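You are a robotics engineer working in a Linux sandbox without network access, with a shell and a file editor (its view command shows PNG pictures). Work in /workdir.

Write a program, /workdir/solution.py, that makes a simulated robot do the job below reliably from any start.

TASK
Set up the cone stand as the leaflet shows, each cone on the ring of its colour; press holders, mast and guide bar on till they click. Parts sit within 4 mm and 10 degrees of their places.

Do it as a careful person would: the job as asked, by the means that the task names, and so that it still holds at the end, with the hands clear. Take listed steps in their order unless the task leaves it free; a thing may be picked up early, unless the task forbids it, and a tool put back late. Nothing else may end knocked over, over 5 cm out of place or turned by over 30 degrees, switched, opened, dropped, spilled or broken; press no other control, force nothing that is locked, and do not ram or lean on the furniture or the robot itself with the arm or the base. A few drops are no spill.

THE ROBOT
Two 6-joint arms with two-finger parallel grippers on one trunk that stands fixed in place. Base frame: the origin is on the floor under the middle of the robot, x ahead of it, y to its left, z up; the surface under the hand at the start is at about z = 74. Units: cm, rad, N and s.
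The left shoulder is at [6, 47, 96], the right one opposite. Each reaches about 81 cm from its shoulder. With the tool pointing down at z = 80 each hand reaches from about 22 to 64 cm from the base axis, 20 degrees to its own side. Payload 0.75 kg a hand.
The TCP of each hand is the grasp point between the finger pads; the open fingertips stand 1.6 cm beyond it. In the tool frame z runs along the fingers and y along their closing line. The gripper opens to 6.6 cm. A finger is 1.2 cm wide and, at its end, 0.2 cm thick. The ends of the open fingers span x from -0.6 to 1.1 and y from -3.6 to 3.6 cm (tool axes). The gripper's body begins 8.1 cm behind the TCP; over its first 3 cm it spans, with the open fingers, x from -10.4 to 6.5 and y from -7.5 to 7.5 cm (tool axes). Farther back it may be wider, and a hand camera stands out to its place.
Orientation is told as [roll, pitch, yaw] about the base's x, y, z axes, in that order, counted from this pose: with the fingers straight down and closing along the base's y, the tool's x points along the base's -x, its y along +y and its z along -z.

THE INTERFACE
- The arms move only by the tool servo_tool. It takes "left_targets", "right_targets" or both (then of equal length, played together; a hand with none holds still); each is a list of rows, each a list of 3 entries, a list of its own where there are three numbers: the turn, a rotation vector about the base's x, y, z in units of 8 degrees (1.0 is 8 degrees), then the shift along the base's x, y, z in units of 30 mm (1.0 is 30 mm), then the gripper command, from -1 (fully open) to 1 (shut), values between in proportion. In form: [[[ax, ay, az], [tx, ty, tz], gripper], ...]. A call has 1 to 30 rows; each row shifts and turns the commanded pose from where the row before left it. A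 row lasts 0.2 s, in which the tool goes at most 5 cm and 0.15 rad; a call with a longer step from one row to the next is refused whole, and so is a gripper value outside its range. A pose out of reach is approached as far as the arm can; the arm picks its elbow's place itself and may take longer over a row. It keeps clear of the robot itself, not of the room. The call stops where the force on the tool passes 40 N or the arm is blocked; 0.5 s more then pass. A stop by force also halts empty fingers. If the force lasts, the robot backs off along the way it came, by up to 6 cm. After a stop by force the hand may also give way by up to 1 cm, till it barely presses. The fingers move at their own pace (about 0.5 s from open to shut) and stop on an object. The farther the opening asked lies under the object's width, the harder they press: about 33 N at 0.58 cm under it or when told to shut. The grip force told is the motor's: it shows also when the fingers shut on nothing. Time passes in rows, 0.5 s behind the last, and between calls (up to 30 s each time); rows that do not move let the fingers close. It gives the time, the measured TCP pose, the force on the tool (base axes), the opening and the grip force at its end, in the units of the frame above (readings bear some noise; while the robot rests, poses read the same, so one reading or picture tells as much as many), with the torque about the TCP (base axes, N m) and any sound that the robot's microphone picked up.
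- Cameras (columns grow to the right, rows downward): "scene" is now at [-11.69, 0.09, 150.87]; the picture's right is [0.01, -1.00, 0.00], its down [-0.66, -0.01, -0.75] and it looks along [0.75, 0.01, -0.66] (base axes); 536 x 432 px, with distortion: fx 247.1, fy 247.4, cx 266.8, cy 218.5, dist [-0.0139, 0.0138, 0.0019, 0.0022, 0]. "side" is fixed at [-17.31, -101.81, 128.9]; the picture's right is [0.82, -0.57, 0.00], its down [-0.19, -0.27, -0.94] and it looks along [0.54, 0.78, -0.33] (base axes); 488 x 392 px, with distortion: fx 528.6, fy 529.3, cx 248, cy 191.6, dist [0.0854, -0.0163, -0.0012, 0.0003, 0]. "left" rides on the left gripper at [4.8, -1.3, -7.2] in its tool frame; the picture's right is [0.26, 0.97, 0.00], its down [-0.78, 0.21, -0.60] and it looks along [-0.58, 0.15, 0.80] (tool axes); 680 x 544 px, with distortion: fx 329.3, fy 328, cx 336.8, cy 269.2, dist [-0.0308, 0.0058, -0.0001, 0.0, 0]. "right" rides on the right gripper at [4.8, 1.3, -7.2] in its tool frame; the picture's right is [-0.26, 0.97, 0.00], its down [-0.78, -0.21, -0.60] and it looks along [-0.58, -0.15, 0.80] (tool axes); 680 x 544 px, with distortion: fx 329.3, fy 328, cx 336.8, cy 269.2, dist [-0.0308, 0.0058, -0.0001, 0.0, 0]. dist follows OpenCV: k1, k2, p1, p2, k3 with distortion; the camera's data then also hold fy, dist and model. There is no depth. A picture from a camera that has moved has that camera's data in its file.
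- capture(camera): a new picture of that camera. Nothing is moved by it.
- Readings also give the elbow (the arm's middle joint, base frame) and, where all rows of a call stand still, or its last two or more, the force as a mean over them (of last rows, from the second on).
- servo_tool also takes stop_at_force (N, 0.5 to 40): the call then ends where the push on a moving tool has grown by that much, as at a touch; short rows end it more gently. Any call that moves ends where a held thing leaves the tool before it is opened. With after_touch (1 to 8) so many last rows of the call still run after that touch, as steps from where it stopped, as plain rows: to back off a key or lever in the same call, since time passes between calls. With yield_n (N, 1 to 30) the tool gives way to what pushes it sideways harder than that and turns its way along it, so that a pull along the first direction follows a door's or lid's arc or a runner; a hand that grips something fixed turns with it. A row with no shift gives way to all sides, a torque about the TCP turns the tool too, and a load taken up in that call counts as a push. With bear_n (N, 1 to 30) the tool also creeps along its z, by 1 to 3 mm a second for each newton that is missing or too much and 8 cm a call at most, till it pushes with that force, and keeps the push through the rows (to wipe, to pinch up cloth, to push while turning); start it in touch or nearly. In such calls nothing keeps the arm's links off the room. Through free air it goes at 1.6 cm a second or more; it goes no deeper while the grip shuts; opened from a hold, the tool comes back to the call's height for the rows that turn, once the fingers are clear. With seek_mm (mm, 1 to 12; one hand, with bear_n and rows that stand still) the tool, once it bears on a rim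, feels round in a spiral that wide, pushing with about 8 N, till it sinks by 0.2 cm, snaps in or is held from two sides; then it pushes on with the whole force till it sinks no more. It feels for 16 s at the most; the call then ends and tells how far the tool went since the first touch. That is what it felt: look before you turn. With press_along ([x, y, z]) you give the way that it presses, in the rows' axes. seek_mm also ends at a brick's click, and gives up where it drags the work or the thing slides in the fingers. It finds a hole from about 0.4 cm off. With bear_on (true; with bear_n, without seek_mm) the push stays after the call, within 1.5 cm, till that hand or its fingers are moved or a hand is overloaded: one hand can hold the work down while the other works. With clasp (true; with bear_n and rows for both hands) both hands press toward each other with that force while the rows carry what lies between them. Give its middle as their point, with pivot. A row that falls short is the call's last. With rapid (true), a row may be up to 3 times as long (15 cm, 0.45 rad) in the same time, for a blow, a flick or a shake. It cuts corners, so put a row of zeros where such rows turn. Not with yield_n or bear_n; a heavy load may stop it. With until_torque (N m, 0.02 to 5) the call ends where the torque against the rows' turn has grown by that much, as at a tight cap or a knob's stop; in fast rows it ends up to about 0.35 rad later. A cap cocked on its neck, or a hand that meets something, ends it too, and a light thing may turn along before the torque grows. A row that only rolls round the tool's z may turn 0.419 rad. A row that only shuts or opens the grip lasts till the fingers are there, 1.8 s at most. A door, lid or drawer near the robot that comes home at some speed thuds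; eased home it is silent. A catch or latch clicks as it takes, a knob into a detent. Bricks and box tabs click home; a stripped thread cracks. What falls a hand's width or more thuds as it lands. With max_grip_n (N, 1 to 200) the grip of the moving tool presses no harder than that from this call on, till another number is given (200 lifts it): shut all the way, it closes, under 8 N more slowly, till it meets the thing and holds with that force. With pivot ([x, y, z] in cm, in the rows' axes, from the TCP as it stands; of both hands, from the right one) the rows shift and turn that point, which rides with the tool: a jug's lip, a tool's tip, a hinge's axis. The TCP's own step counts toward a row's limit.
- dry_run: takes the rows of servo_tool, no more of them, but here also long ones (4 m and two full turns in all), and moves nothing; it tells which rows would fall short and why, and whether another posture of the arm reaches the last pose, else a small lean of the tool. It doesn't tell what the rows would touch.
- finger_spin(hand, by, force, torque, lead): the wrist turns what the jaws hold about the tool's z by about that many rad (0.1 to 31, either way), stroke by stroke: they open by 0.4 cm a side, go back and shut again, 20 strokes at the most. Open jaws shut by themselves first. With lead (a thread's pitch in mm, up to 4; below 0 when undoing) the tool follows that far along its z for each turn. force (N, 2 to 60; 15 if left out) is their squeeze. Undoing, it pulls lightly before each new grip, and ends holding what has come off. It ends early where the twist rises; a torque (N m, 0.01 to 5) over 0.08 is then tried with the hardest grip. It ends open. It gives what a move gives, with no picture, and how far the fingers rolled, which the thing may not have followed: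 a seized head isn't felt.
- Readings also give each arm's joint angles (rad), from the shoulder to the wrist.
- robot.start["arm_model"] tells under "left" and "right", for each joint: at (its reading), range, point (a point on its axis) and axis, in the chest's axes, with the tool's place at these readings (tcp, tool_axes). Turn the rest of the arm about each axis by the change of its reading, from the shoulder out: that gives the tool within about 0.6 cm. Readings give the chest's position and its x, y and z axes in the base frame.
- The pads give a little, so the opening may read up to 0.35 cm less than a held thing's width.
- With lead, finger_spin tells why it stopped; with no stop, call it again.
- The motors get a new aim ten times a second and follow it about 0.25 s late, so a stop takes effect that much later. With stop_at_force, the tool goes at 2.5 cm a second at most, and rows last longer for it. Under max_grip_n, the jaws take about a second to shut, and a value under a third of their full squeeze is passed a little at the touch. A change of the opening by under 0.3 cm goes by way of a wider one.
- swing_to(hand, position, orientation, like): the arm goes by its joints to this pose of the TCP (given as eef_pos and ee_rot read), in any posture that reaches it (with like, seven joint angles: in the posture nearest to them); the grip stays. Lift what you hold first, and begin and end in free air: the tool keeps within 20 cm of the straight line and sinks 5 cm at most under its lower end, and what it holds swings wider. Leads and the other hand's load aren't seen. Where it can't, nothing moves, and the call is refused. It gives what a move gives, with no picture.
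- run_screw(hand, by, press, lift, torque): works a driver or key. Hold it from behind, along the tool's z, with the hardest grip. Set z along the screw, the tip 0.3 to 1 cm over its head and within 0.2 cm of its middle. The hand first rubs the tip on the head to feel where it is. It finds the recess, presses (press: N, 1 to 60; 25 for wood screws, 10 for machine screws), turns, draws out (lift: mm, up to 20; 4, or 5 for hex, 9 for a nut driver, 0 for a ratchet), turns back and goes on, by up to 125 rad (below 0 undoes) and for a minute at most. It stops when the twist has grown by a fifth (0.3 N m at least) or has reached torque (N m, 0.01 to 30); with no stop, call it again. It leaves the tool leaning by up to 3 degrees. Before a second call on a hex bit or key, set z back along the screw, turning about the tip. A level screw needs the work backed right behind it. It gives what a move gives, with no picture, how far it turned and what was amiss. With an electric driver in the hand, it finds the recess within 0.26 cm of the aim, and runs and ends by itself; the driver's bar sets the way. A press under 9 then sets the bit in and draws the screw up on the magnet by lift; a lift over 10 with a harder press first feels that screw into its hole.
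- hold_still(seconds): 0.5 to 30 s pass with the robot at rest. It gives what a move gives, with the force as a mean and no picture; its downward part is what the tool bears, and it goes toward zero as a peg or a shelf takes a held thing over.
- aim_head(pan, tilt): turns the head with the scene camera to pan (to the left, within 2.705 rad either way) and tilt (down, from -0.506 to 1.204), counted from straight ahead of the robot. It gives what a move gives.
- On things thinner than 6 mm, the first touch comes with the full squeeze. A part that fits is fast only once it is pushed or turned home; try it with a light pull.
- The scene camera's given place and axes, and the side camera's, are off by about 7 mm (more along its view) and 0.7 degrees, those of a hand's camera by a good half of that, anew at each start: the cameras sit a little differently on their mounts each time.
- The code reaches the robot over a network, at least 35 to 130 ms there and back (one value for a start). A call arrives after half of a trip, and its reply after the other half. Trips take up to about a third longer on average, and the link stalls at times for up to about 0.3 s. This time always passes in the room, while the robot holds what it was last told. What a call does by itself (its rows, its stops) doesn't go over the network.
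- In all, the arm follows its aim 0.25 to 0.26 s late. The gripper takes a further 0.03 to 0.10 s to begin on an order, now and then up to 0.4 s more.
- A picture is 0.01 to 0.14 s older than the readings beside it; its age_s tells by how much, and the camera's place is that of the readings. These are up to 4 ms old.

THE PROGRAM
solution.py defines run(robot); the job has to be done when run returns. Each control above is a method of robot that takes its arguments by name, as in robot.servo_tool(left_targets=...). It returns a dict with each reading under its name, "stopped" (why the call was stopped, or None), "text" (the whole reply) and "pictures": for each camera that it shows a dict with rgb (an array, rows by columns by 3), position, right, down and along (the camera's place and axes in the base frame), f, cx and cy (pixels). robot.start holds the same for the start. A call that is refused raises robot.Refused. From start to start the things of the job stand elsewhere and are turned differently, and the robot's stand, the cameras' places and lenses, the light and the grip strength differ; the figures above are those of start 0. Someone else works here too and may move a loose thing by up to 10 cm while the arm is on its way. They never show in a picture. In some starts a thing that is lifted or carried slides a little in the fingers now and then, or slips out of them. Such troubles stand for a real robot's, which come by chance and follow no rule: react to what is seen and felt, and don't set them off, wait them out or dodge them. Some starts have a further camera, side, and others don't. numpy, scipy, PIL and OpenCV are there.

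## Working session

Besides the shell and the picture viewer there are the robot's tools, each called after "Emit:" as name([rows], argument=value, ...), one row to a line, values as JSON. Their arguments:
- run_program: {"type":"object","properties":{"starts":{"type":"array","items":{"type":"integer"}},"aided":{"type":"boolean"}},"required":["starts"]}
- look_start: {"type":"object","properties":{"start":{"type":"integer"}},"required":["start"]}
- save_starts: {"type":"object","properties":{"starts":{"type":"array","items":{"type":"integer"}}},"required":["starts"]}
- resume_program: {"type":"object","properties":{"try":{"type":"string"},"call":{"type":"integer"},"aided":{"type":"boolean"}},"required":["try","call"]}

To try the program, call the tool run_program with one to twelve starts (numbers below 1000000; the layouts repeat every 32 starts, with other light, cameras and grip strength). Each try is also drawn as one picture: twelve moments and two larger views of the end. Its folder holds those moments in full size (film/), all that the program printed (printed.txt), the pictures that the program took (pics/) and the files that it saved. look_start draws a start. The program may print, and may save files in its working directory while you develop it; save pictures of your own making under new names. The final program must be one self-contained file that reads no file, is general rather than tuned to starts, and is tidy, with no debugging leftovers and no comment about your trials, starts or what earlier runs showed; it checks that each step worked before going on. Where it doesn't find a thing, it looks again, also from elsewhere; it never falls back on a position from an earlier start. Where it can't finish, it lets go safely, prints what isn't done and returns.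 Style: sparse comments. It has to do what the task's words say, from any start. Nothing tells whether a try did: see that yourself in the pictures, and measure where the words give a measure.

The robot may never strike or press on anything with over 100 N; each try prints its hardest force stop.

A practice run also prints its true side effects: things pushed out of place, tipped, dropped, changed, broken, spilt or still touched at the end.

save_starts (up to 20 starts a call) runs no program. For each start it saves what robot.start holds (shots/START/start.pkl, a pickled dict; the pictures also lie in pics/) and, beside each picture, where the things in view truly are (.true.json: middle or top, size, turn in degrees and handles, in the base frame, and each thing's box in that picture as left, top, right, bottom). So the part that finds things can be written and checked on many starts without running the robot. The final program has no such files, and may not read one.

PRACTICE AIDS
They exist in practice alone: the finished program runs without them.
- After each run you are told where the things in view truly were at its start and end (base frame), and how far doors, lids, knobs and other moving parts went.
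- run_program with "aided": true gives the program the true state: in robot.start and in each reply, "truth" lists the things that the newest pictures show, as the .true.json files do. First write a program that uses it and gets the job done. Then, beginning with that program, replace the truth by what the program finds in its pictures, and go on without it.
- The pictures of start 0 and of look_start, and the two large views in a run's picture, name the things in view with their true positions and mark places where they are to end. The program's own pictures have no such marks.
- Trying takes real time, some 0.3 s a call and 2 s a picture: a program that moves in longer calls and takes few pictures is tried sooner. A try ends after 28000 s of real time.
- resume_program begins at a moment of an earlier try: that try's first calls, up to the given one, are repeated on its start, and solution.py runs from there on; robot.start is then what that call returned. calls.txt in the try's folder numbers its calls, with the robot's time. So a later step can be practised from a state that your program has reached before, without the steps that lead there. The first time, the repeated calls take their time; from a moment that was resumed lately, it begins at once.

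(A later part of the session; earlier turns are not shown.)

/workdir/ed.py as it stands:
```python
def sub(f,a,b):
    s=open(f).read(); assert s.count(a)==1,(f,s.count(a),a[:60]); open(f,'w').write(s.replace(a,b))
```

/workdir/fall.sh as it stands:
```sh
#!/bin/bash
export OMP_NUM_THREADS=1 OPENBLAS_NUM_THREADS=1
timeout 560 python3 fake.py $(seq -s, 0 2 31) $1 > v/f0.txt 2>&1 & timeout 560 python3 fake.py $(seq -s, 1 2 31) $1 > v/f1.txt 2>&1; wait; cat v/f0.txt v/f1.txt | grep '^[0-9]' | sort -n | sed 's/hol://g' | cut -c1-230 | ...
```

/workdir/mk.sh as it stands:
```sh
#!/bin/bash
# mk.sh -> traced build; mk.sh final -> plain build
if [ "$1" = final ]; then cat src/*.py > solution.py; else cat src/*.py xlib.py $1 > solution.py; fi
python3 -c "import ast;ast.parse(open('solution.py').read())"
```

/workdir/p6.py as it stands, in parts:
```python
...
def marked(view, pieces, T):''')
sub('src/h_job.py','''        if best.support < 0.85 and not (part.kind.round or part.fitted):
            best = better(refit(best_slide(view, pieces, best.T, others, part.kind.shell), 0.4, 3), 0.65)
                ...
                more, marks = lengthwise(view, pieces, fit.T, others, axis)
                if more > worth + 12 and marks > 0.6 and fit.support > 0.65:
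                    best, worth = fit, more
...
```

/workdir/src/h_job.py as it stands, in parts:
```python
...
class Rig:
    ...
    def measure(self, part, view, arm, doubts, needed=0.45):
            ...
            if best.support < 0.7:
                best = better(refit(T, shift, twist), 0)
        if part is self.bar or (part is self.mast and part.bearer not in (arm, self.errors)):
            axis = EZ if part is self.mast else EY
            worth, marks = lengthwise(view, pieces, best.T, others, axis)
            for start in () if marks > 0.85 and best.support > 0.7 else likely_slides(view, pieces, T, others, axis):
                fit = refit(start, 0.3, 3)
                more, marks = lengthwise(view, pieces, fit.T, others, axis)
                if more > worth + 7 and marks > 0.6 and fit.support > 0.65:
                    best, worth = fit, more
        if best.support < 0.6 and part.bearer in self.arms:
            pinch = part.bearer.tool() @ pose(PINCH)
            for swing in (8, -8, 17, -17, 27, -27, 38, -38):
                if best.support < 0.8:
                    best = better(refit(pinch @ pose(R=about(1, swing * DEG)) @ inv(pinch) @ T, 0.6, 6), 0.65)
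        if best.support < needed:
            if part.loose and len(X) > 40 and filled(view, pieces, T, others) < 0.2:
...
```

```bash
cd /workdir && cat src/i_job.py
```

```text
# ---------------------------------------------------------------- the job

PATIENCE = 7
HOVER = 0.9


class Job(Rig):
    def __init__(self, robot):
        super().__init__(robot)
        for cone, y in zip(self.cones, PIN_Y.values()):
            cone.seat = pose([0, y, 0.28])
        self.mast.seat, self.bar.seat = pose([0, 0, 0.2]), pose([0, 0, 0.2 + MAST_LENGTH - TIP_LENGTH])
        self.stages = [self.holders, self.cones, [self.mast], [self.bar]]
        self.current, self.offered, self.offers = None, set(), 0

    def seat(self, part):
        return self.errors.frame() @ part.seat

    def offset(self, part):
        return part.T[:3, 3] - self.seat(part)[:3, 3]

    def askew(self, part):
        return part.kind.differ(part.T[:3, :3], self.seat(part)[:3, :3])

    def raised(self, part, height, aside=(0, 0)):
        """The tool's pose that has the part so far above its seat."""
        return shifted(self.seat(part), np.r_[aside, height]) @ inv(part.local)

    def clicked(self):
        return any(word in sound for sound in self.left.heard for word in ("snap", "click"))

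    def wishes(self, arm, part):
        return rate_seats(self.room, arm, part, self.seat(part)).max(1)

    def choose_holder(self):
        """Pairs the loose holders with the free pins, and gives the one that is easiest to fit."""
        holders = [h for h in self.holders if not h.fitted]
        seats = [pose(y * EY) for y in PIN_Y.values() if not any(h.fitted and h.seat[1, 3] == y for h in self.holders)]
        scores = np.full((len(holders), len(seats)), -10.0)
        for arm in self.arms:
            here = np.array([rate_picks(self.room, arm, h).max(1) for h in holders])
            there = np.array([rate_seats(self.room, arm, holders[0], self.errors.frame() @ s).max(1) for s in seats])
            scores = np.maximum(scores, (here[:, None] + there).max(2))
        scores -= [[np.linalg.norm(h.middle - apply(self.errors.frame(), s[:3, 3])) / 100 for s in seats] for h in holders]
        i, j = max(zip(*linear_sum_assignment(scores, maximize=True)), key=lambda pair: scores[pair])
        holders[i].seat = seats[j]
        return holders[i]

    def choose_cone(self):
        """The cone that the others, once fitted, would hamper most."""
        cones = [c for c in self.cones if not c.fitted]

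        def hampered(cone):
            others = [(c.kind.solids, self.seat(c)) for c in cones if c is not cone]
            here, scores = np.array([rate_picks(self.room, arm, cone).max(1) for arm in self.arms]), []
            for more in ([], others):
                there = np.array([rate_seats(self.room, arm, cone, self.seat(cone), more).max(1) for arm in self.arms])
                scores.append(max((here + there).max(), here.max() + there.max() - 2.5, -1))
            return 1.05 * scores[0] - scores[1] - 0.02 * abs(cone.seat[1, 3])

        return max(cones, key=hampered)

    def choose_grip(self, part):
        """The arm and grip that get a part to its seat: at once, by way of the other hand, or with a stop between."""
        kind, options = part.kind, []
        there = {arm: self.wishes(arm, part) for arm in self.arms}
        here = {arm: rate_picks(self.room, arm, part) for arm in self.arms}
        for arm in self.arms:
            here[arm] += 0.2 * min(part.mishaps, 4) * self.room.random.normal(size=here[arm].shape)
            for scores in (here[arm] + there[arm][:, None], here[arm] - 10):
                options += [(scores[g, k], arm, g, k) for g, k in best_first(scores, 1)]
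        for arm in self.arms if kind is not HOLDER_KIND else ():
            for g, in best_first(np.where(kind.firm, here[arm].max(1), -np.inf), 48):
                k = here[arm][g].argmax()
                if here[arm][g, k] + there[arm.other].max() - 2 > max(option[0] for option in options) + 0.2:
                    plan = plan_handover(self.room, arm, part, kind.turns[k] @ kind.grips[g], there[arm.other])
                    if plan:
                        options.append((here[arm][g, k] + there[arm.other][plan[2]] - 2, arm, g, k))
        if not options:
            return None
        score, arm, g, k = max(options, key=lambda option: option[0])
        return score, arm, kind.turns[k] @ kind.grips[g]

    def take(self, arm, part, grip):
        """Grips a part, lying or held out, after a look from close by. False if it has to be planned anew."""
        kind, planned = part.kind, part.T @ grip
        giver = part.bearer if part.bearer in self.arms else None
        arm.opening = kind.wide
        self.travel(arm, arm.solve(backed(planned, BACK)))
        view = self.look(arm, part)
        if view.found.get(part) is False and part.mishaps < 3:
            if giver:
                raise Trouble(f"{part.name} wasn't seen in the other hand")
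            part.mishaps += 1
            self.lose(part)
        if self.room.unsure:
            self.identify(view, arm)
        if not part.known:
            return False
        goal = part.T @ grip
        miss = np.linalg.norm(between(planned, goal).reshape(2, 3), axis=1)
        way = arm.solve(np.array([backed(goal, d) for d in (0, 2, 4.5)]))
        if self.room.clearance(arm, way, arm.gap, self.room.obstacles([part])).min() < -0.4 \
                or (miss > ([2.5, 20 * DEG] if giver else [1.2, 10 * DEG])).any():
            return False
        self.slide(arm, backed(goal, 4.5), backed(goal, 1.2))
        self.slide(arm, goal, pace=0.6, free=kind.is_firm(grip))
        if arm.settle(goal, 0.3, 2) > 1.0:
            raise Trouble(f"the hand didn't get to {part.name}")
        arm.grip(0)
        if arm.gap < 0.25:
            arm.grip(kind.wide)
            if not giver:
                self.lose(part)
            raise Trouble(f"the hand missed {part.name}")
        part.put(part.T, arm)
        part.local[1, 3] -= apply(part.local, apply(grip, PINCH))[1]
        part.blur(0.25, 3)
        arm.load, self.offers = part, 0
        if giver:
            giver.load = None
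            giver.grip(kind.wide)
            self.slide(giver, backed(giver.tool(), 5))
        else:
            self.slide(arm, shifted(arm.tool(), (kind.entry + 2 if part in self.offered else 4.5) * EZ))
        self.offered.discard(part)
        self.check(arm, True)
        return True

    def pick(self, part):
        """Takes a part, or else a neighbour that is in the way of the fingers."""
        choice = self.choose_grip(part)
        if choice:
            _, arm, grip = choice
            self.park(arm.other)
            return self.take(arm, part, grip)
        near = [p for p in self.parts if p.loose and p is not part and distances([(p.kind.solids, p.T)], part.middle, 20) < 9]
        for other in sorted(near, key=lambda p: np.linalg.norm(p.middle - part.middle)):
            for arm in self.arms:
                for g, k in best_first(rate_picks(self.room, arm, other), 1):
                    self.park(arm.other)
                    return self.take(arm, other, other.kind.turns[k] @ other.kind.grips[g])
        self.lose(part)
        raise Trouble(f"no grip on {part.name}")

    def release(self, arm, part, T, bearer=None):
        arm.send([arm.q] * 2)
        arm.grip(max(part.kind.narrow, min(arm.gap + 1.5, OPEN)))
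        arm.load = None
        part.put(T, bearer)
        self.slide(arm, backed(arm.tool(), 4.5), pace=0.8)

    def set_down(self, arm, part):
        """Puts a part down in a free place, if possible one from which it can go straight to its seat."""
        there = {a: self.wishes(a, part) for a in self.arms} if part is self.current else {arm: np.zeros(1)}
        held, taker = part.local, max(there, key=lambda a: there[a].max() + (a is arm))
        for lean in (0, 0.25, 0.5, 0.9):
            rests = plan_rests(self.room, arm, part, taker, lean)
            if rests:
                break
        else:
            raise Trouble(f"no place to put {part.name} down")

        def worth(T):
            part.put(T)
            return max((rate_picks(self.room, a, part) + there[a][:, None]).max() for a in there)

        T = max(rests, key=worth)
        part.mishaps += 1
        part.bearer, part.local = arm, held
        self.park(arm.other)
        self.travel(arm, arm.solve(shifted(T @ inv(held), 4 * EZ)))
        self.look(arm)
        self.slide(arm, shifted(T @ inv(part.local), 0.8 * EZ))
        self.slide(arm, shifted(T @ inv(part.local), -0.25 * EZ), pace=0.4, free=False)
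        part.blur(0.3, 3)
        self.release(arm, part, T)

    def hand_over(self, giver, part):
        """Passes a part to the other hand so that it can be fitted from there. False if there is no such way."""
        kind, taker = part.kind, giver.other
        if kind is HOLDER_KIND or not kind.is_firm(inv(part.local)):
            return False
        self.park(taker)
        plan = plan_handover(self.room, giver, part, inv(part.local), self.wishes(taker, part))
        if plan is None and np.isfinite(self.wishes(giver, part)).any():
            plan = plan_handover(self.room, giver, part, inv(part.local), np.where(kind.firm, kind.likings, -np.inf))
        if plan is None:
            return False
        _, q, g, k = plan
        self.travel(giver, q)
        self.look(giver)
        if not self.take(taker, part, kind.turns[k] @ kind.grips[g]):
            raise Trouble(f"{part.name} wasn't where the other hand expected it")
        return True

    def watch(self, arm, part, aslant):
        """Brings the free hand's camera before the place where the part meets its seat."""
        B, mouth = self.errors.frame(), self.seat(part)[:3, 3] + part.kind.entry * EZ
        points = mouth + np.concatenate([ring(0.7, z, n=4) for z in (-0.5, 1, 2.5)])
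        if part is self.bar:
            along = (1, 1.2 * arm.side, -0.75) if aslant else (1, 0, -0.4)
        else:
            along = (1, 0.5 * arm.side, -1.3) if aslant else (1, 0, -0.4)
            rings = sorted(PIN_Y.values(), key=lambda y: abs(y - part.seat[1, 3]))[:2]
            points = np.r_[points, apply(B, np.concatenate([ring(3.4, 0, y, 6) for y in rings]))]
        lowered = arm.other.solve(self.raised(part, 0))
        self.travel(arm, self.viewpoint(arm, points, 17, along, 3, lowered))

    def aligned(self, arm, part):
        """Looks at the held part and its seat. False unless both were seen."""
        view = self.look(arm)
        if part is not self.bar:
            return bool(view.base and view.found.get(part))
        seen = self.measure(self.mast, view, arm, [(0.12, 0.1), (0.5, 0.1)], 0.68)
        part.seat[:2, 3] = apply(self.mast.local, MAST_LENGTH * EZ)[:2]
        return bool(seen and view.found.get(part))

    def lower(self, arm, part, aside):
        """Lowers the part into the mouth of its seat by the shoulder alone, so that no other joint's play spoils the aim."""
        for left in range(6, -1, -1):
            miss, J = self.offset(part) - np.r_[aside, part.kind.entry], arm.jacobian(part.T[:3, 3])[:3, :3]
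            rise = J[:, 1] / J[2, 1]
            if not left or np.linalg.norm(miss - miss[2] * rise) < (0.14 if part.kind.round else 0.09):
                break
            step = np.linalg.solve(J, HOVER * rise - miss)
            self.check(arm, arm.follow([arm.q + np.r_[step * (np.abs(step) > JITTER[:3] / 2), 0, 0, 0]]))
        goal = arm.q - (miss[2] + 0.8) / J[2, 1] * np.eye(6)[1]
        self.check(arm, arm.follow(stretch(arm.q, goal, 0.3 * DEG)[1:], free=False))
        for force in (4, 8):
            if not self.clicked() and self.offset(part)[2] > part.kind.entry - 0.55:
                self.check(arm, arm.push(arm.q, force, part.T[:3, 3]))

    def enter(self, arm, part):
        """Brings the part over its seat and into the mouth of it. Gives the arm whose camera watches."""
        kind, eye = part.kind, arm
        if part is self.bar:
            self.settle_in(self.mast)
        self.travel(arm, arm.solve(self.raised(part, kind.entry + 2)))
        for attempt, aside in enumerate(((0, 0), (0, 0), (0, 0), (0.25, 0), (-0.25, 0), (0, 0.2), (0, -0.2))):
            seen = self.aligned(arm, part) and kind.round and part.mishaps + attempt < 2
            for aslant in (True, False):
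                if not (seen and kind.round):
                    eye = arm.other
                    self.watch(eye, part, aslant)
                    seen = self.aligned(eye, part) or seen
            if self.base_lost:
                raise Trouble("the base isn't where it was")
            if not seen and part.mishaps < 2:
                raise Trouble(f"{part.name} wasn't seen over its seat")
            if self.askew(part) > 20 * DEG:
                raise Trouble(f"{part.name} has turned in the hand")
            self.offered.add(part)
            self.base_touched = True
            self.slide(arm, self.raised(part, kind.entry + HOVER + 0.1, aside), pace=0.6)
            if not kind.round:
                self.aligned(eye, part)
            self.lower(arm, part, aside)
            self.errors.doubt_base(0.15, 0.4)
            if self.clicked():
                return eye
            self.aligned(eye, part)
            miss = self.offset(part)
            if miss[2] < kind.entry - 0.4 and np.hypot(*miss[:2]) < 0.7 and self.askew(part) < 12 * DEG:
                return eye
            self.slide(arm, shifted(arm.tool(), (kind.entry + 1.6 - miss[2]) * EZ), pace=0.6, free=False)
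        raise Trouble(f"{part.name} didn't find its seat")

    def press(self, arm, part, eye):
        """Pushes straight down, harder each time, till the part clicks or, if it has no catch, is home."""
        kind = part.kind
        aside = lambda: self.offset(part)[:2] * (not kind.round)
        self.slide(arm, self.raised(part, min(0.3 * kind.clicks, self.offset(part)[2]), aside()), pace=0.45, free=False)
        for force in (4, 8, 13, 19, 26) if kind.clicks else (3, 7):
            if self.clicked() or (not kind.clicks and self.offset(part)[2] < 0.15):
                return
            if force > 10:
                arm.send([arm.q] * 2)
                self.aligned(eye, part)
            if self.offset(part)[2] < -0.7 or self.askew(part) > 12 * DEG:
                return
            self.check(arm, arm.push(arm.solve(self.raised(part, 0, aside())), force, part.T[:3, 3]))

    def insert(self, arm, part):
        kind = part.kind
        self.park(arm.other)
        arm.heard.clear()
        try:
            eye = self.enter(arm, part)
            if not self.clicked():
                self.press(arm, part, eye)
        except Trouble:
            if not (kind.clicks and self.clicked()):
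                raise
        self.errors.doubt_base(*((0.5, 1.2) if kind.clicks else (0.2, 0.5)))
        if kind.clicks and not self.clicked():
            part.blur(0.5, 4)
            raise Trouble(f"{part.name} didn't click")
        part.fitted = kind.clicks
        self.release(arm, part, self.seat(part), self.errors)
        self.settle_in(part)
        if not (kind.clicks or self.inspect(part, arm)):
            raise Trouble(f"{part.name} doesn't sit right")

    def settle_in(self, part):
        part.put(self.seat(part), self.errors)
        part.cov = None
        part.blur(0.1, 0.7)

    def inspect(self, part, arm=None):
        """Looks at a seat. A part found there is fitted if it is a cone that sits right, and else counts as loose."""
        part.fitted = False
        seat = self.seat(part)
        for attempt in range(0 if arm else 1, 3):
            self.settle_in(part)
            if attempt:
                arm = self.right if (seat[1, 3] < 0) == (attempt == 1) else self.left
                self.park(arm.other)
                view = self.view(arm, apply(seat, part.kind.shell[::2, :3]), 14 + part.kind.length / 2, (1, 0.3 * arm.side, -0.5), part)
            else:
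                view = self.look(arm, part)
            miss = self.offset(part)
            if view.found[part] and not part.kind.clicks and np.hypot(*miss[:2]) < 0.55 and miss[2] < 0.4 \
                    and angle(part.T[:3, 2], EZ) < 7 * DEG:
                self.settle_in(part)
                part.fitted = True
                return True
            if view.found[part] and attempt:
                part.put(part.T)
                return False
        self.offered.discard(part)
        self.lose(part)
        return False

    def deliver(self, arm, part):
        """Does the next thing with a held part."""
        self.look(arm)
        self.offers += 1
        if part is not self.current or self.offers > 3:
            return self.set_down(arm, part)
        turn = best_turn(self.room, arm, part, self.seat(part)) if part.kind.is_steady(inv(part.local)) else None
        if turn is not None:
            part.seat = part.seat @ turn
            self.insert(arm, part)
        elif not self.hand_over(arm, part):
            self.set_down(arm, part)

    def withdraw(self, arm):
        """Gets a hand out of a tight place after a step has failed."""
        if arm.load and arm.gap < 0.25:
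            self.lose(arm.load)
        part, T = arm.load, arm.tool()
        grip, shell = (inv(part.local), part.kind.shell) if part else (None, None)
        if self.room.clearance(arm, arm.q[None], arm.gap, self.room.bodies([part]), grip, shell)[0] > 1:
            return
        if not part and arm.gap < 3:
            arm.grip(3)
        for way in [backed(T, 6)] * (part is None) + [shifted(T, 6 * EZ), shifted(T, 4 * EZ)]:
            if arm.ease(arm.solve(way)) > -0.25:
                arm.follow(arm.line(way, 0.8), free=False)
                return

    def review(self):
        """Checks that the cones are still on; their place is all that holds them."""
        scene = self.overview()
        for cone in self.cones:
            if filled(scene, cone.pieces, cone.T, self.around(cone)) < 0.6:
                self.inspect(cone)
        for arm in self.arms:
            self.park(arm)
        return all(cone.fitted for cone in self.cones)

    def step(self):
        """Does the next thing that is due. True when all is done."""
        stage = next((stage for stage in self.stages if not all(p.fitted for p in stage)), None)
        holding = [arm for arm in self.arms if arm.load]
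        gone = [part for part in self.offered if not part.known]
        if self.room.board is None or self.base_lost:
            self.find_base()
        elif holding:
            self.deliver(holding[0], holding[0].load)
        elif gone:
            self.inspect(gone[0])
        elif stage is None:
            return self.review()
        elif self.room.unsure or not all(part.known for part in stage):
            self.search(stage)
        else:
            self.current = self.choose_holder() if stage is self.holders else self.choose_cone() if stage is self.cones else stage[0]
            self.pick(self.current)
        return False

    def work(self):
        for arm in self.arms:
            self.calibrate(arm)
        failures = 0
        for _ in range(110):
            count = sum(part.fitted for part in self.parts)
            try:
                if self.step():
                    return
                failures *= sum(part.fitted for part in self.parts) <= count
            except Exception as trouble:
                print("Trouble:", trouble)
                failures += 1
                if self.current:
                    self.current.mishaps += 1
                for arm in self.arms:
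                    self.withdraw(arm)
                if failures > PATIENCE:
                    return

    def finish(self):
        """Puts down what is still held and takes the hands away."""
        self.current = None
        for arm in self.arms:
            for _ in range(3):
                try:
                    if arm.load:
                        self.set_down(arm, arm.load)
                    self.park(arm)
                    break
                except Exception as trouble:
                    print("Trouble:", trouble)
                    self.withdraw(arm)


def run(robot):
    job = Job(robot)
    try:
        job.work()
    finally:
        job.finish()
    undone = [part.name for part in job.parts if not part.fitted]
    print("Not fitted: " + ", ".join(undone) if undone else "The cone stand is set up.")
```

```bash
cd /workdir && cp -r src src_old7 && python3 - <<'E'
from ed import sub
sub('src/h_job.py','more > worth + 7 and','more > worth + 12 and')
E
cat xlib.py | head -120
```

```text
import pickle, time, traceback, builtins
np.set_printoptions(precision=2,suppress=True,linewidth=170)
LOG=[]; T0=time.time(); SPENT={}; TXT=[]
def say(*a): TXT.append(' '.join(map(str,a)))
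def print(*a): say(*a); builtins.print(*a)
class Spy:
    def __init__(s,r): s._r=r; s.start=r.start; s.Refused=r.Refused; s.last=r.start.get('truth') or []; s.cap=None; s.n=0; s.clock=0; s.fmax=0; s.F={}; s.resets={'left':0,'right':0}; s.cmd={h:pose(r.start[h+'_eef_pos'],Rotation.from_euler('xyz',r.start[h+'_ee_rot']).as_matrix()@np.diag([-1.,1,-1])) for h in s.resets}
    def __getattr__(s,n):
        f=getattr(s._r,n)
        def g(**k):
            t=time.time(); rep=f(**k); s.last=rep.get('truth') or s.last; s.n+=1; SPENT[n]=SPENT.get(n,0)+time.time()-t; s.clock=rep.get('clock',s.clock)
            if n=='capture': s.cap=rep
            for h in s.cmd:
                for rv,tv,_ in k.get(h+'_targets',()): s.cmd[h]=nudge(s.cmd[h],np.r_[np.array(tv)*3,np.array(rv)*8*DEG])
                if h+'_targets' in k and (rep.get('stopped') or any('out of reach' in key for key in rep)): s.resets[h]+=1
            for h in ('left','right'):
                if h+'_contact_force' in rep: s.F[h]=rep[h+'_contact_force']; s.fmax=max(s.fmax,np.linalg.norm(rep[h+'_contact_force']))
            if rep.get('heard') or rep.get('stopped'): say('    >> heard',rep.get('heard'),'stopped',rep.get('stopped'))
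            if any('out of reach' in key for key in rep): say('    >> out of reach')
            return rep
        return g
def tr(rig,name,near=None):
    c=[t for t in rig.robot.last if name in t['name']]
    if not c: return None
    t=c[0] if near is None else min(c,key=lambda t:np.linalg.norm(np.array(t['centre'])-near))
    return t['centre'],t['tilt'],t['yaw']
def trp(rig,part):
    if not part.known: return 'unknown'
    n,m={HOLDER_KIND:('holder',2.1),CONE_KIND:('overlock',5.3),MAST_KIND:('mast',12.6),BAR_KIND:('bar',.85)}[part.kind]
    c=apply(part.T,[0,0,m]); t=tr(rig,n,c); b=tr(rig,'stand base'); tilt=round(np.degrees(angle(part.T[:3,2],EZ)))
    if not t: return f'est {c} tilt {tilt}'
    s=f'true {t[0]} tilt {t[1]}/{tilt} err {c-t[0]}'
    return s+(f' base {b[0][:2]} {b[2]} err {rig.errors.x[:2]-b[0][:2]}' if b else '')
def short(p): return p.name.split()[1][:3]
def snap(self,arm,v,cam):
    LOG.append(dict(cam=cam,pic=dict(self.robot.cap['pictures'][cam]),T=v.T,gain=v.gain,tool=arm and arm.tool(),gap=arm and arm.gap,truth=self.robot.last,B=self.errors.frame(),
        parts=[p.T if p.known else None for p in self.parts],arms=[(a.q,a.gap,a.tool(),a.mount) for a in self.arms],x=self.errors.x.copy(),cov=self.errors.cov.copy(),board=self.room.board,leaflet=self.room.leaflet,call=self.robot.n))
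_look=Rig.look; _measure=Rig.measure; _search_model=search_model; FITS=[]
def search_model(*a):
    f=_search_model(*a); FITS.append(f); return f
def measure(self,part,view,arm,*doubts):
    FITS.clear(); r=_measure(self,part,view,arm,*doubts)
    if part.fitted and FITS: say("        seated",short(part),r,[round(f.support,2) for f in FITS],trp(self,part))
    if r is not None:
        f=max(FITS,key=lambda f:f.support); self.told.append(f"{short(part)}{'+' if r else '-' if part.known else ' LOST'}{f.support:.2f}"[:-3].replace('0.','')+f'{f.support:.2f}'[1:])
    return r
def look(self,arm,*wanted):
    W=arm.tool(); t0=time.process_time(); self.told=[]; before=[(p.T if p.known else None,p.cov) for p in self.parts]; v=_look(self,arm,*wanted); m=between(W,arm.tool())
    say('  look',len(LOG),arm.name,'base',v.base,np.linalg.norm(m[:3]).round(2),np.degrees(np.linalg.norm(m[3:])).round(1),' '.join(self.told),f'{time.process_time()-t0:.1f}s')
    for p in self.parts:
        if p in wanted or p.bearer in self.arms: say('       ',short(p),trp(self,p))
    snap(self,arm,v,arm.name); LOG[-1]['before']=before
    return v
Rig.look=look; Rig.measure=measure
_overview=Rig.overview
def overview(self,*a):
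    v=_overview(self,*a); say('  look',len(LOG),'scene'); snap(self,None,v,'scene'); return v
Rig.overview=overview
_identify=Rig.identify
def identify(self,view,arm):
    old=[p for p in self.parts if p.known]; _identify(self,view,arm)
    for p in self.parts:
        if p.known and p not in old: say('      new',short(p),trp(self,p).split(' base')[0])
Rig.identify=identify
def trace(cls,name,after=None):
    f=getattr(cls,name)
    def g(self,*a,**k):
        d=' '.join(x.name for x in a if hasattr(x,'name'))
        if not after: say(f'[{self.robot.n} t{self.robot.clock:.0f} r{time.time()-T0:.0f}] {name} {d}')
        try: r=f(self,*a,**k)
        except Trouble: raise
        except Exception:
            if name=='step': say(traceback.format_exc(limit=-3))
            raise
        if after:
            s=after(self,r,*a)
            if s: say(f'    {name} {d}:',s)
        return r
    setattr(cls,name,g)
def held(s,r,arm,*a):
    near=arm.load and arm.load.seat is not None and np.linalg.norm(s.offset(arm.load))<7
    return f"F {s.robot.F[arm.name]} gap {arm.gap}"+(f' off {s.offset(arm.load)} '+(trp(s,arm.load) if s.robot.last else '') if near else '')
for n in ('take','hand_over','insert','set_down','search','find_base','inspect','review','finish'): trace(Job,n)
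for n in ('slide','lower','press'): trace(Job,n,held)
trace(Job,'step',lambda s,r:'')
trace(Job,'choose_grip',lambda s,r,p:r and f'{r[0]:.2f} {r[1].name} pinch {apply(r[2],PINCH)} z {r[2][:3,2]} toolz {(p.T@r[2])[:3,2]}')
STATES=[]; _step=Job.step; AK=('aim','play','sag','drive_cov','opening','gain','mount'); PK=('local','cov','seat','fitted','mishaps'); JK=('head_error','head_gain','base_touched','base_lost')
def step(j):
    ix=lambda p:None if p is None else j.parts.index(p); B=[None,j.left,j.right,j.errors]
    STATES.append(copy.deepcopy(dict(call=j.robot.n,x=j.errors.x,cov=j.errors.cov,arms=[({k:getattr(a,k) for k in AK},ix(a.load)) for a in j.arms],parts=[({k:getattr(p,k) for k in PK},B.index(p.bearer)) for p in j.parts],
        room=(j.room.board,j.room.leaflet,j.room.unsure),job={k:getattr(j,k) for k in JK},current=ix(j.current),offered=[ix(p) for p in j.offered])))
    return _step(j)
Job.step=step
def restore(j,s):
    px=lambda i:None if i is None else j.parts[i]; B=[None,j.left,j.right,j.errors]
    j.errors.x,j.errors.cov=s['x'],s['cov']; j.room.board,j.room.leaflet,j.room.unsure=s['room']; vars(j).update(s['job']); j.current=px(s['current']); j.offered={px(i) for i in s['offered']}
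    for a,(d,l) in zip(j.arms,s['arms']): vars(a).update(d); a.load=px(l)
    for p,(d,b) in zip(j.parts,s['parts']): vars(p).update(d); p.bearer=B[b]
RESUME=None; PATIENCE=2; MOVES=[]; _ld=Arm.learn_drive; _push=Arm.push
def learn_drive(a,miss,way):
    MOVES.append(dict(side=a.side,call=a.robot.n,q=a.q.copy(),miss=miss,way=way,sag=a.sag,play=a.play,aim=a.aim.copy(),load=a.load and a.load.name,cmd=a.robot.cmd[a.name].copy(),resets=a.robot.resets[a.name],J=a.jacobian(a.tool()[:3,3]))); _ld(a,miss,way)
def push(a,q,force,point):
    z=a.tool()[:3,3]; r=_push(a,q,force,point); say(f'    push {force}: F {a.robot.F[a.name]} moved {a.tool()[:3,3]-z}'); return r
Arm.learn_drive=learn_drive; Arm.push=push
_init=Job.__init__
def init(j,robot):
    _init(j,robot)
    if RESUME:
        restore(j,pickle.loads(RESUME)); j.calibrate=lambda arm:None; robot.n=pickle.loads(RESUME)['call']
Job.__init__=init
_run=run
def run(robot):
    spy=Spy(robot)
    try: _run(spy)
    finally:
        for l in LOG: l['pic']['rgb']=cv2.imencode('.png',np.asarray(l['pic']['rgb']))[1]
        pickle.dump(LOG,open('log.pkl','wb')); pickle.dump(STATES,open('states.pkl','wb')); pickle.dump(MOVES,open('moves.pkl','wb')); print(f'sim {spy.clock:.0f} real {time.time()-T0:.0f} cpu {time.process_time():.0f} looks {len(LOG)} fmax {spy.fmax:.0f}'); open('trace.txt','w').write('\n'.join(TXT)+'\n')
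```

```bash
cd /workdir && ./mk.sh && ./fall.sh 0 2>&1 | cut -c1-140 | tail -34
```

```text
(no output)
```

```bash
cd /workdir && tail -5 v/f0.txt | cut -c1-300; cat fake.py | head -80
```

```text
           ~~~~~^^^^^^^^^^^^^^^^^^^^^^^^^^^^^^^^^^^^^^^^^
  File "/workdir/src/a_math.py", line 63, in apply
    return np.asarray(X) @ np.swapaxes(T[..., :3, :3], -1, -2) + T[..., None, :3, 3]
           ~~~~~~~~~~~~~~~~~~~~~~~~~~~~~~~~~~~~~~~~~~~~~~~~~~~~^~~~~~~~~~~~~~~~~~~~~
ValueError: operands could not be broadcast together with shapes (518,14,3) (518,14,1,3) 
# kinematic stand-in: checks the planning and the job's logic on all layouts
from dev import *
import types, traceback, warnings; warnings.simplefilter("ignore")
LEAF={0:(17,2,-1),4:(14.5,-1.1,-2),6:(18.1,.4,-9),11:(16,6.3,7),14:(17.4,-1.7,8),17:(13.4,-10.8,5),28:(14.1,-1.4,2),29:(13.1,-.2,0),8:(17.5,3,-10),24:(15,-4.5,6),31:(15.5,-10.6,-1),27:(15.5,.3,4),13:(17.5,-1.9,6),2:(16,0,0)}
def truth_poses(n,seed):
    T=things(n); rng=np.random.default_rng(n*10+seed)
    b=[t for t in T if t['name']=='stand base'][0]['centre']; B=pose([b[0],b[1],77.5]); board=pose([b[0]-5.5,b[1],75.3])
    out=[]
    for t in sorted([t for t in T if t['name']=='cone holder'],key=lambda t:-t['centre'][1]):
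        c=np.array(t['centre']); l=c-board[:3,3]; e=np.abs(l[:2])-[15,31]
        d=np.array([np.sign(l[0]),0,0]) if e[0]>e[1] else np.array([0,np.sign(l[1]),0])
        R=turn(np.cross(EZ,d)*t['tilt']*DEG); out.append(pose(c-R@[0,0,2.1],R))
    C=sorted([t for t in T if t['name']=='overlock cone'],key=lambda t:-t['centre'][1]); assert len(C)==4 and len(out)==4,(n,len(C),len(out))
    if seed%2: C=[C[1],C[0],C[3],C[2]]
    for t in (C[2],C[0],C[3],C[1]):
        R=max((about(2,(t['yaw']+s)*DEG)@about(1,t['tilt']*DEG) for s in (-90,90)),key=lambda R:(R[:2,2]@((t['centre']-board[:3,3])[:2]/[15**2,31**2]))*(1 if seed<2 else rng.normal())); out.append(pose(np.array(t['centre'])-R@[0,0,5.3],R))
    t=[t for t in T if t['name']=='stand mast'][0]; R=about(0,np.pi/2); out.append(pose(np.array(t['centre'])-R@[0,0,12.6],R))
    t=[t for t in T if t['name']=='guide bar'][0]; R=about(2,(t['yaw']+90)*DEG)@about(1,t['tilt']*DEG); out.append(pose(np.array(t['centre'])-R@[0,0,.85],R))
    lf=[t for t in T if 'cone' in t['name'] and t['size'][0]>35 and 'board' not in t['name']]
    x,y,a=LEAF.get(n,(15,0,0)); leaf=pose([b[0]+x,b[1]+y,74],about(2,a*DEG)@about(1,LEAFLET_LEAN))
    if lf:
        R=about(2,(lf[0]['yaw']+90)*DEG); leaf=pose(np.r_[lf[0]['centre'][:2],74]-9.65*R[:,0],R@about(1,LEAFLET_LEAN))
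    return B,board,leaf,out
class Fake:
    Refused=Exception
    def __init__(s,n): s.start=start(n); s.state=dict(s.start); s.rows=0; s.worst=(9,''); s.tag=''
    def servo_tool(s,**k):
        job=s.job; name='left' if 'left_targets' in k else 'right'; arm=getattr(job,name); st=s.state; rows=k[name+'_targets']
        T=s.cmd[name]; qs=[]
        for r,t,g in rows:
            T=nudge(T,np.r_[np.array(t)*3,np.array(r)*8*DEG]); qs.append(inverse(arm.side,T))
        s.cmd[name]=T; s.rows+=len(rows)+3; q=qs[-1]; W=shifted(T,arm.shoulder); gap=3.3*(1-g)
        if gap<.1:
            for p in job.parts:
                if p is arm.load or p.known and min(x.distance(apply(inv(p.T),apply(W,PINCH))) for x in p.kind.solids)<.8: gap={HOLDER_KIND:3.4,CONE_KIND:4.3,MAST_KIND:.9,BAR_KIND:1.2}[p.kind]
        st.update({name+'_eef_pos':W[:3,3],name+'_ee_rot':Rotation.from_matrix(W[:3,:3]@np.diag([-1.,1,-1])).as_euler('xyz'),name+'_joint angles':np.insert(q,2,0),name+'_finger_gap':gap,'stopped':None,'heard':None})
        load=arm.load; room=job.room; u=room.unsure; room.unsure=False
        P,rad=arm.balls(np.array(qs),gap); hb=hand_balls(arm.side,gap); rad[:len(hb)]=hb[:,3]
        near=[p for p in job.parts if p.known and (p is load or p.bearer is arm.other or gap>.1 and arm.opening==0 and p is job.current)]
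        c=(distances(room.bodies(near),P,rad+3)-rad).min(); o=room.standing(arm.other); c2=apart(P,rad,*o).min()+.5
        room.unsure=u
        if min(c,c2)<s.worst[0]: s.worst=(round(float(min(c,c2)),2),s.tag+(' arm' if c2<c else ''))
        return dict(st)
class FakeJob(Job):
    def __init__(s,n,seed):
        r=Fake(n); super().__init__(r); r.job=s; s.truth=truth_poses(n,seed); r.cmd={}; s.notes=[]
        for a in s.arms:
            v=View(r.start['pictures'][a.name]); a.mount=inv(a.told)@v.read; a.q=PARKED.copy(); a.aim=a.q.copy(); r.cmd[a.name]=forward(a.side,a.q)[0]; a.play=0*a.play; a.sag=0*a.sag; SAG_BY_LEVER[:]=0; a.learn_drive=lambda *x:0
            W=shifted(r.cmd[a.name],a.shoulder)
            r.state.update({a.name+'_eef_pos':W[:3,3],a.name+'_ee_rot':Rotation.from_matrix(W[:3,:3]@np.diag([-1.,1,-1])).as_euler('xyz'),a.name+'_joint angles':np.insert(a.q,2,0)})
    def calibrate(s,a): pass
    def find_base(s):
        B,s.room.board,s.room.leaflet,_=s.truth; s.errors.place_base(B,0,0)
    def search(s,needed):
        for p,T in zip(s.parts,s.truth[3]):
            if not p.known: p.put(T); p.blur(.3,3)
        s.room.unsure=False
    def identify(s,*a): pass
    def review(s): return True
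    def press(s,arm,part,eye):
        s.slide(arm,s.raised(part,0))
        if part.kind.clicks: arm.heard.append('snap')
    def measure(s,*a): return True
    def look(s,arm,*w): return types.SimpleNamespace(base=True,found={p:True for p in s.parts})
    def choose_grip(s,part):
        r=super().choose_grip(part); nm=part.name.split()[1][:3]
        s.notes.append(f'{nm}:{r[1].name[0].upper()}{r[0]:.1f}' if r else nm+':NONE'); return r
    def enter(s,arm,part):
        if part.kind is BAR_KIND or part.kind is MAST_KIND:
            g=inv(part.local); s.notes.append(f"[{apply(g,PINCH)[1+(part.kind is MAST_KIND)]:.0f}{'x' if abs(g[2,1])>.9 else ''},{np.degrees(angle(g[:3,2],-EZ)):.0f},e{arm.ease(arm.solve(s.raised(part,1))):.1f}]")
        return super().enter(arm,part)
def tagged(name,note=None):
    f=getattr(Job,name)
    def g(s,*a,**k):
        old=s.robot.tag; s.robot.tag=name+' '+' '.join(x.name for x in a if hasattr(x,'name'))
        try:
            r=f(s,*a,**k)
            if note and r is not False: s.notes.append(note)
            return r
        except Trouble: raise
```

```bash
cd /workdir && head -40 v/f0.txt | cut -c1-200; cat dev.py | head -20; cat src/a_math.py; sed -n 80,140p fake.py
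```

```text
Traceback (most recent call last):
  File "/workdir/src/i_job.py", line 78, in choose_grip
    plan = plan_handover(self.room, arm, part, kind.turns[k] @ kind.grips[g], there[arm.other])
  File "/workdir/src/f_plan.py", line 99, in plan_handover
    eyes = apply(backed(tools, BACK), taker.mount[:3, 3])[..., 0, :]
           ~~~~~^^^^^^^^^^^^^^^^^^^^^^^^^^^^^^^^^^^^^^^^^
  File "/workdir/src/a_math.py", line 63, in apply
    return np.asarray(X) @ np.swapaxes(T[..., :3, :3], -1, -2) + T[..., None, :3, 3]
           ~~~~~~~~~~~~~~~~~~~~~~~~~~~~~~~~~~~~~~~~~~~~~~~~~~~~^~~~~~~~~~~~~~~~~~~~~
ValueError: operands could not be broadcast together with shapes (518,14,3) (518,14,1,3) 
import pickle, json, glob, sys, time
from mont import mont
for f in sorted(glob.glob('/workdir/src/*.py')): exec(compile(open(f).read(),f,'exec'))
np.set_printoptions(precision=2,suppress=True,linewidth=170)
def things(s):
    T={}
    for c in ['scene','left','right','side']:
        for t in json.load(open(f'/workdir/shots/{s}/pics/000_{c}.true.json'))['things']: T[(t['name'],tuple(t['centre']))]=t
    return list(T.values())
def start(s): return pickle.load(open(f'/workdir/shots/{s}/start.pkl','rb'))
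def rdT(rd,h): return pose(rd[h+'_eef_pos'],Rotation.from_euler('xyz',rd[h+'_ee_rot']).as_matrix()@np.diag([-1.,1,-1]))
def show(view,models,z=1,box=None,gain=.7,others=(),flip=True):
    im=(255*(view.rgb[...,::-1].clip(0,255)/255.)**gain).astype(np.uint8)
    if box is not None and len(box)==3:
        c=view.project(np.array(box[0],float)); w,h=box[1:]; x0=int(np.clip(c[0]-w/2,0,view.width-w)); y0=int(np.clip(c[1]-h/2,0,view.height-h)); box=(x0,y0,x0+w,y0+h)
    x0,y0,x1,y1=box or (0,0,view.width,view.height)
    im=cv2.resize(im[y0:y1,x0:x1],None,fx=z,fy=z,interpolation=cv2.INTER_CUBIC)
    for pieces,T in models:
        X,N,K=outline(view,pieces,T,others)
        if not len(X): continue
"""Sets up the overlock cone stand: holders, cones, mast, guide bar. Units: cm, rad, N."""
import copy

import cv2
import numpy as np
from scipy.linalg import block_diag
from scipy.optimize import linear_sum_assignment
from scipy.sparse.csgraph import dijkstra
from scipy.spatial import ConvexHull
from scipy.spatial.transform import Rotation

EX, EY, EZ = np.eye(3)
DEG = np.pi / 180


# ---------------------------------------------------------------- poses

def unit(v):
    return v / np.maximum(np.linalg.norm(v, axis=-1, keepdims=True), 1e-9)


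def turn(v):
    return cv2.Rodrigues(np.asarray(v, float))[0]


def turn_of(R):
    return Rotation.from_matrix(R).as_rotvec()


def about(axis, a):
    i, j = (axis + 1) % 3, (axis + 2) % 3
    R = np.zeros(np.shape(a) + (3, 3))
    R[..., axis, axis] = 1
    R[..., i, i] = R[..., j, j] = np.cos(a)
    R[..., j, i], R[..., i, j] = np.sin(a), -np.sin(a)
    return R


def turn_onto(a, b):
    axis = np.cross(a, b)
    if np.linalg.norm(axis) < 1e-9:
        axis = np.cross(a, EX if abs(a[0]) < 0.9 else EY) * 1e-6
    return turn(unit(axis * 1e6) * angle(a, b))


def angle(a, b):
    return np.arccos(np.clip(unit(a) @ unit(b), -1, 1))


def pose(p=(0, 0, 0), R=np.eye(3)):
    T = np.zeros(np.broadcast_shapes(np.shape(p)[:-1], np.shape(R)[:-2]) + (4, 4))
    T[..., :3, :3], T[..., :3, 3], T[..., 3, 3] = R, p, 1
    return T


def inv(T):
    R = np.swapaxes(T[..., :3, :3], -1, -2)
    return pose(-(R @ T[..., :3, 3:])[..., 0], R)


def apply(T, X):
    if T.ndim > 2:
        return np.asarray(X) @ np.swapaxes(T[..., :3, :3], -1, -2) + T[..., None, :3, 3]
    return np.asarray(X) @ T[:3, :3].T + T[:3, 3]


def nudge(T, x):
    """T shifted by x[:3] and turned about its origin by x[3:], both in the outer axes."""
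    return pose(T[:3, 3] + x[:3], turn(x[3:]) @ T[:3, :3])


def shifted(T, d):
    return pose(T[..., :3, 3] + d, T[..., :3, :3])


def between(A, B):
    return np.r_[B[:3, 3] - A[:3, 3], turn_of(B[:3, :3] @ A[:3, :3].T)]


def moved_cov(cov, lever):
    G = np.eye(6)
    G[:3, 3:] = np.cross(np.eye(3), lever).T
    return G @ cov @ G.T


def soft(x, zero, one):
    return np.clip((x - zero) / (one - zero), 0, 1)
        except Trouble: raise
        except Exception: traceback.print_exc(limit=-3); sys.exit(1)
        finally: s.robot.tag=old
    setattr(FakeJob,name,g)
tagged('take');tagged('insert');tagged('hand_over','HAND');tagged('set_down','DOWN');tagged('watch');tagged('park');tagged('step')
if __name__=='__main__':
    ns=[int(a) for a in sys.argv[1].split(',')] if len(sys.argv)>1 and sys.argv[1]!='all' else range(32); seed=int(sys.argv[2]) if len(sys.argv)>2 else 0
    for n in ns:
        t0=time.process_time(); j=FakeJob(n,seed); import dev; dev.print=lambda *a,**k: j.notes.append('!'+str(a[-1]).replace(' ','_')); j.work(); j.finish()
        print(n,j.truth[0][:2,3],'OK  ' if all(p.fitted for p in j.parts) else 'FAIL',' '.join(j.notes),'|',j.robot.worst,f'sim {j.robot.rows*.2:.0f} cpu {time.process_time()-t0:.0f}',flush=True)
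```

```bash
cd /workdir && cat src/f_plan.py
```

```text
# ---------------------------------------------------------------- choosing grips and viewpoints

BACK = 7.0
PARKED = np.array([0.0, -0.35, 1.75, 0.0, 1.5, 0.0])


def backed(T, d):
    return T @ pose(-d * EZ)


def best_first(scores, count):
    """Indices of the highest finite scores."""
    order = np.argsort(-scores, axis=None)[:count]
    return [np.unravel_index(i, scores.shape) for i in order if np.isfinite(scores.flat[i])]


def rate_stops(room, arm, tools, gap, bodies, lift, back=BACK, slack=0.0):
    """Scores tool poses that the open hand comes to, or leaves, along its fingers; it must also reach lift higher."""
    shape, tools = tools.shape[:-2], tools.reshape(-1, 4, 4)
    stops = arm.solve(np.array([backed(tools, k * back) for k in (0, 0.3, 0.65, 1)] + [shifted(tools, lift * EZ)]))
    ease = arm.ease(stops).min(0) + slack
    good = np.flatnonzero((ease > 0) & (np.abs(stops - stops[0]).max((0, 2)) < 0.7))
    clear = np.full(len(tools), 1.0)
    for q, wanted in zip(stops, (0, 0.1, 0.25, 0.4)):
        if len(good):
            clear[good] = np.minimum(clear[good], room.clearance(arm, q[good], gap, bodies) - wanted + 1.5 * slack)
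            good = good[clear[good] > 0]
    scores = np.full(len(tools), -np.inf)
    scores[good] = np.sqrt(ease[good]) + 2 * np.sqrt(clear[good]) - 0.1 * np.abs(stops[0, good, 3])
    return scores.reshape(shape)


def rate_picks(room, arm, part):
    """Scores, by grip and turn, for taking a part from where it lies."""
    kind = part.kind
    tools = part.T @ kind.turns @ (kind.grips @ pose(-0.4 * ~kind.firm[:, None] * EZ))[:, None]
    scores = rate_stops(room, arm, tools, kind.wide, room.bodies(), 4.5)
    if scores.max() < 0.7:
        scores = rate_stops(room, arm, tools, kind.wide, room.bodies(), 4.5, slack=0.2) - 2
    return scores + kind.likings[:, None] / 2


def rate_seats(room, arm, part, seat, more=()):
    """Scores, by grip and turn, for lowering a part into a seat and letting go of it."""
    kind = part.kind
    bodies = room.bodies([part]) + [(kind.solids, seat), *more]
    scores = rate_stops(room, arm, seat @ kind.turns @ kind.grips[:, None], kind.narrow, bodies, kind.entry + 2.2, 4.5)
    return scores + np.where(kind.steady, kind.likings / 2, -np.inf)[:, None]


def best_turn(room, arm, part, seat):
    """The turn in which the part, as it is held now, goes best into the seat; None if in none."""
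    kind = part.kind
    tools = seat @ kind.turns @ inv(part.local)
    for slack in (0, 0.2):
        scores = rate_stops(room, arm, tools, kind.narrow, room.bodies([part]), kind.entry + 2.2, 4.5, slack)
        if np.isfinite(scores).any():
            return kind.turns[scores.argmax()]
    return None


def plan_handover(room, giver, part, held, wishes):
    """Where to hold a part out and how the other hand takes it: (score, giver's joints, grip, turn), or None.

    held is the giver's grip, wishes are scores for the taker's grips."""
    kind, taker = part.kind, giver.other
    turns = np.arange(0, len(kind.turns), 1 + kind.round)
    pairs = np.array([(g, t) for g, in best_first(wishes, 600 // len(turns)) for t in turns]).reshape(-1, 2)
    if not len(pairs):
        return None
    grips = kind.turns[pairs[:, 1]] @ kind.grips[pairs[:, 0]]
    mine, theirs = (hand_balls(arm.side, kind.wide) for arm in (giver, taker))
    gaps = np.min([apart(apply(backed(grips, d), theirs[:, :3]), theirs[:, 3] + theirs[:, 4],
                         apply(held, mine[:, :3]), mine[:, 3] + mine[:, 4]) for d in (0, 3)], 0)
    own = np.min([distances([(kind.solids, pose())], apply(backed(grips, d), theirs[:, :3]), 9) - theirs[:, 3] - theirs[:, 4]
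                  for d in (0, 3)], (0, 2))
    worth = np.where((gaps > 0.5) & (own > 0.1), wishes[pairs[:, 0]] + np.minimum(gaps, 2.5) / 2, -np.inf)
    chosen = [i for i, in best_first(worth, 60)]
    if not chosen:
        return None
    pairs, grips, worth = pairs[chosen], grips[chosen], worth[chosen]

    base = room.errors.frame()[:3, 3]
    spots = np.c_[room.random.uniform(max(base[0] - 21, 27), base[0] - 3, 2500), room.random.uniform(-14, 14, 2500),
                  room.random.uniform(90, 106, 2500)]
    R = Rotation.from_quat(room.random.normal(size=(2500, 4))).as_matrix()
    stations = pose(spots - R @ kind.middle, R)
    q = giver.solve(stations @ held)
    ease = np.minimum(giver.ease(q), giver.ease(giver.solve(backed(stations @ held, 5))))
    stations, q, ease, spots = (a[ease > 0.3] for a in (stations, q, ease, spots))
    if not len(q):
        return None
    bodies = room.bodies([part])
    clear = room.clearance(giver, q, kind.wide, bodies, held, kind.shell)
    tools = stations[:, None] @ grips
    taking = np.minimum(taker.ease(taker.solve(tools)), taker.ease(taker.solve(backed(tools, BACK))))
    eyes = apply(backed(tools, BACK), taker.mount[:3, 3])[..., 0, :]
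    sights = unit(tools[..., :3, 3] - eyes)
    behind = eyes[..., 0] + sights[..., 0] * (eyes[..., 2] - BOARD_Z) / np.maximum(-sights[..., 2], 0.01) - base[0]
    before_wood = soft(-sights[..., 2], 0.2, 0.6) * soft(np.abs(behind + 7), 17, 10)
    scores = worth + taking + 0.8 * before_wood + (ease - spots[:, 2] / 20 + 4.5 - 0.15 * np.abs(q[:, 3]))[:, None]
    for s, g in best_first(np.where((taking > 0.3) & (clear > 2.2)[:, None], scores, -np.inf), 40):
        there = room.standing(giver, q[s])
        stops = taker.solve(np.array([backed(tools[s, g], d) for d in (0, 3, BACK)]))
        arms = apart(*(a[:, -11:] if a.ndim > 1 else a[-11:] for a in taker.balls(stops, kind.wide)), *there)
        if np.ptp(stops, axis=0).max() < 0.7 and arms.min() > 1.5 \
                and room.clearance(taker, stops, kind.wide, bodies).min() > 2:
            return scores[s, g], q[s], pairs[g, 0], pairs[g, 1]
    return None


def plan_rests(room, arm, part, taker, lean):
    """Poses, best first, in which the held part can be put down in a free place, within the taker's reach."""
    kind, count = part.kind, 6000
    rests = np.array([R for R, _ in kind.rests if abs(R[2, 2]) > 0.99 or abs(R[2, 2]) < 0.3])
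    upright = rests[:, 2, 2] > 0.99
    spin = room.random.integers(2, size=count) * np.pi if kind is BAR_KIND else room.random.uniform(0, 2 * np.pi, count)
    odds = np.where(upright, 1 / max(upright.sum(), 1), 0.5 / len(rests))
    R = rests[room.random.choice(len(rests), count, p=odds / odds.sum())] @ about(2, spin)
    R = Rotation.from_rotvec(lean * unit(room.random.normal(size=(count, 3)))).as_matrix() @ R
    T = pose(apply(room.board, room.random.uniform([-14, -42, 0], [14, 42, 0], (count, 3))) - R @ kind.middle, R)
    P = apply(T, np.concatenate([piece.points[::2] for piece in part.pieces]))
    T[:, 2, 3] += room.ground(P[:, 0]) - P[..., 2].min(1)
    T = T[arm.ease(arm.solve(T @ inv(part.local))) > 0.1][:700]
    if not len(T):
        return []
    P = apply(T, kind.shell[:, :3])
    level = np.ptp([room.ground(P + d) for d in ring(1.5, n=4)], axis=(0, 2)) == 0
    free = distances(room.obstacles([part]), P, 5).min(1)
    scores = rate_stops(room, arm, T @ inv(part.local), kind.narrow, room.bodies([part]), 4, 4.5)
    far = np.maximum(np.linalg.norm(P.mean(1) - taker.shoulder, axis=1) - 58, 0)
    scores = np.where(level & (free > 2), scores + free / 3 + 2 * T[:, 2, 2] - far / 4, -np.inf)
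    return [T[i] for i, in best_first(scores, 14)]


def plan_view(room, arm, points, distance, along, insist=1.0, later=None):
    """Joints from which the hand camera sees the points, from about that far and along about that direction.

    later are joints that the other arm will go to meanwhile."""
    target, eye = points.mean(0), arm.mount[:3, 3]
    sight = arm.mount[:3, :3] @ unit(np.array([0, -0.3, 1]))
    heading, tilt, roll, scale = (a.ravel() for a in np.meshgrid(
        np.arange(0, 360, 15), np.arange(0, 91, 15), (0, 60, -60, 120, -120, 180), (0.85, 1, 1.25, 1.6)))
    R = about(2, heading * DEG) @ about(1, np.pi - tilt * DEG) @ about(2, roll * DEG)
    tools = pose(target - (R @ (eye + (distance * scale)[:, None] * sight)[..., None])[..., 0], R)
    q = arm.solve(tools)
    scores = np.minimum(arm.ease(q), 0.6) + 2 * insist * (R @ sight) @ unit(along) - 2 * np.abs(np.log(scale))
    scores = np.where(arm.ease(q) > 0.1, scores - 0.08 * np.abs(q - arm.q).sum(1), -np.inf)
    chosen = [i for i, in best_first(scores, 500)]
    if not chosen:
        return None
    tools, q, scores = tools[chosen], q[chosen], scores[chosen]
    other = room.standing(arm.other)
    clear = np.minimum(room.clearance(arm, q, arm.span, room.bodies(wary=later is None), other=other),
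                       room.clearance(arm, q, arm.span, [], other=room.standing(arm.other, later)))
    if clear.max() < 1.5:
        return None
    tools, q, scores = (a[clear >= min(clear.max(), 2.2)] for a in (tools, q, scores))
    local, eyes = apply(inv(tools), points), apply(tools, [eye])
    C = apply(inv(arm.mount), local)
    seen = (np.abs(C[..., :2]) < C[..., 2:] * [0.9, 0.7]).all(-1)
    for piece in finger_model(arm.span)[1]:
        seen &= ~piece.hides(eye, local.reshape(-1, 3), 0.2).reshape(seen.shape)
    rays = points[:, None] + unit(eyes - points)[:, :, None] * np.r_[1.8:8:1.0, 8.5:0.8 * distance:1.5][:, None]
    seen &= distances(room.bodies(), rays, 0.5).min(-1) > 0.05
    seen &= apart(rays.reshape(seen.size, -1, 3), 0, other[0], other[1] - 0.3).reshape(seen.shape) > 0
    return q[np.argmax(scores + 5 * seen.mean(1))]
```

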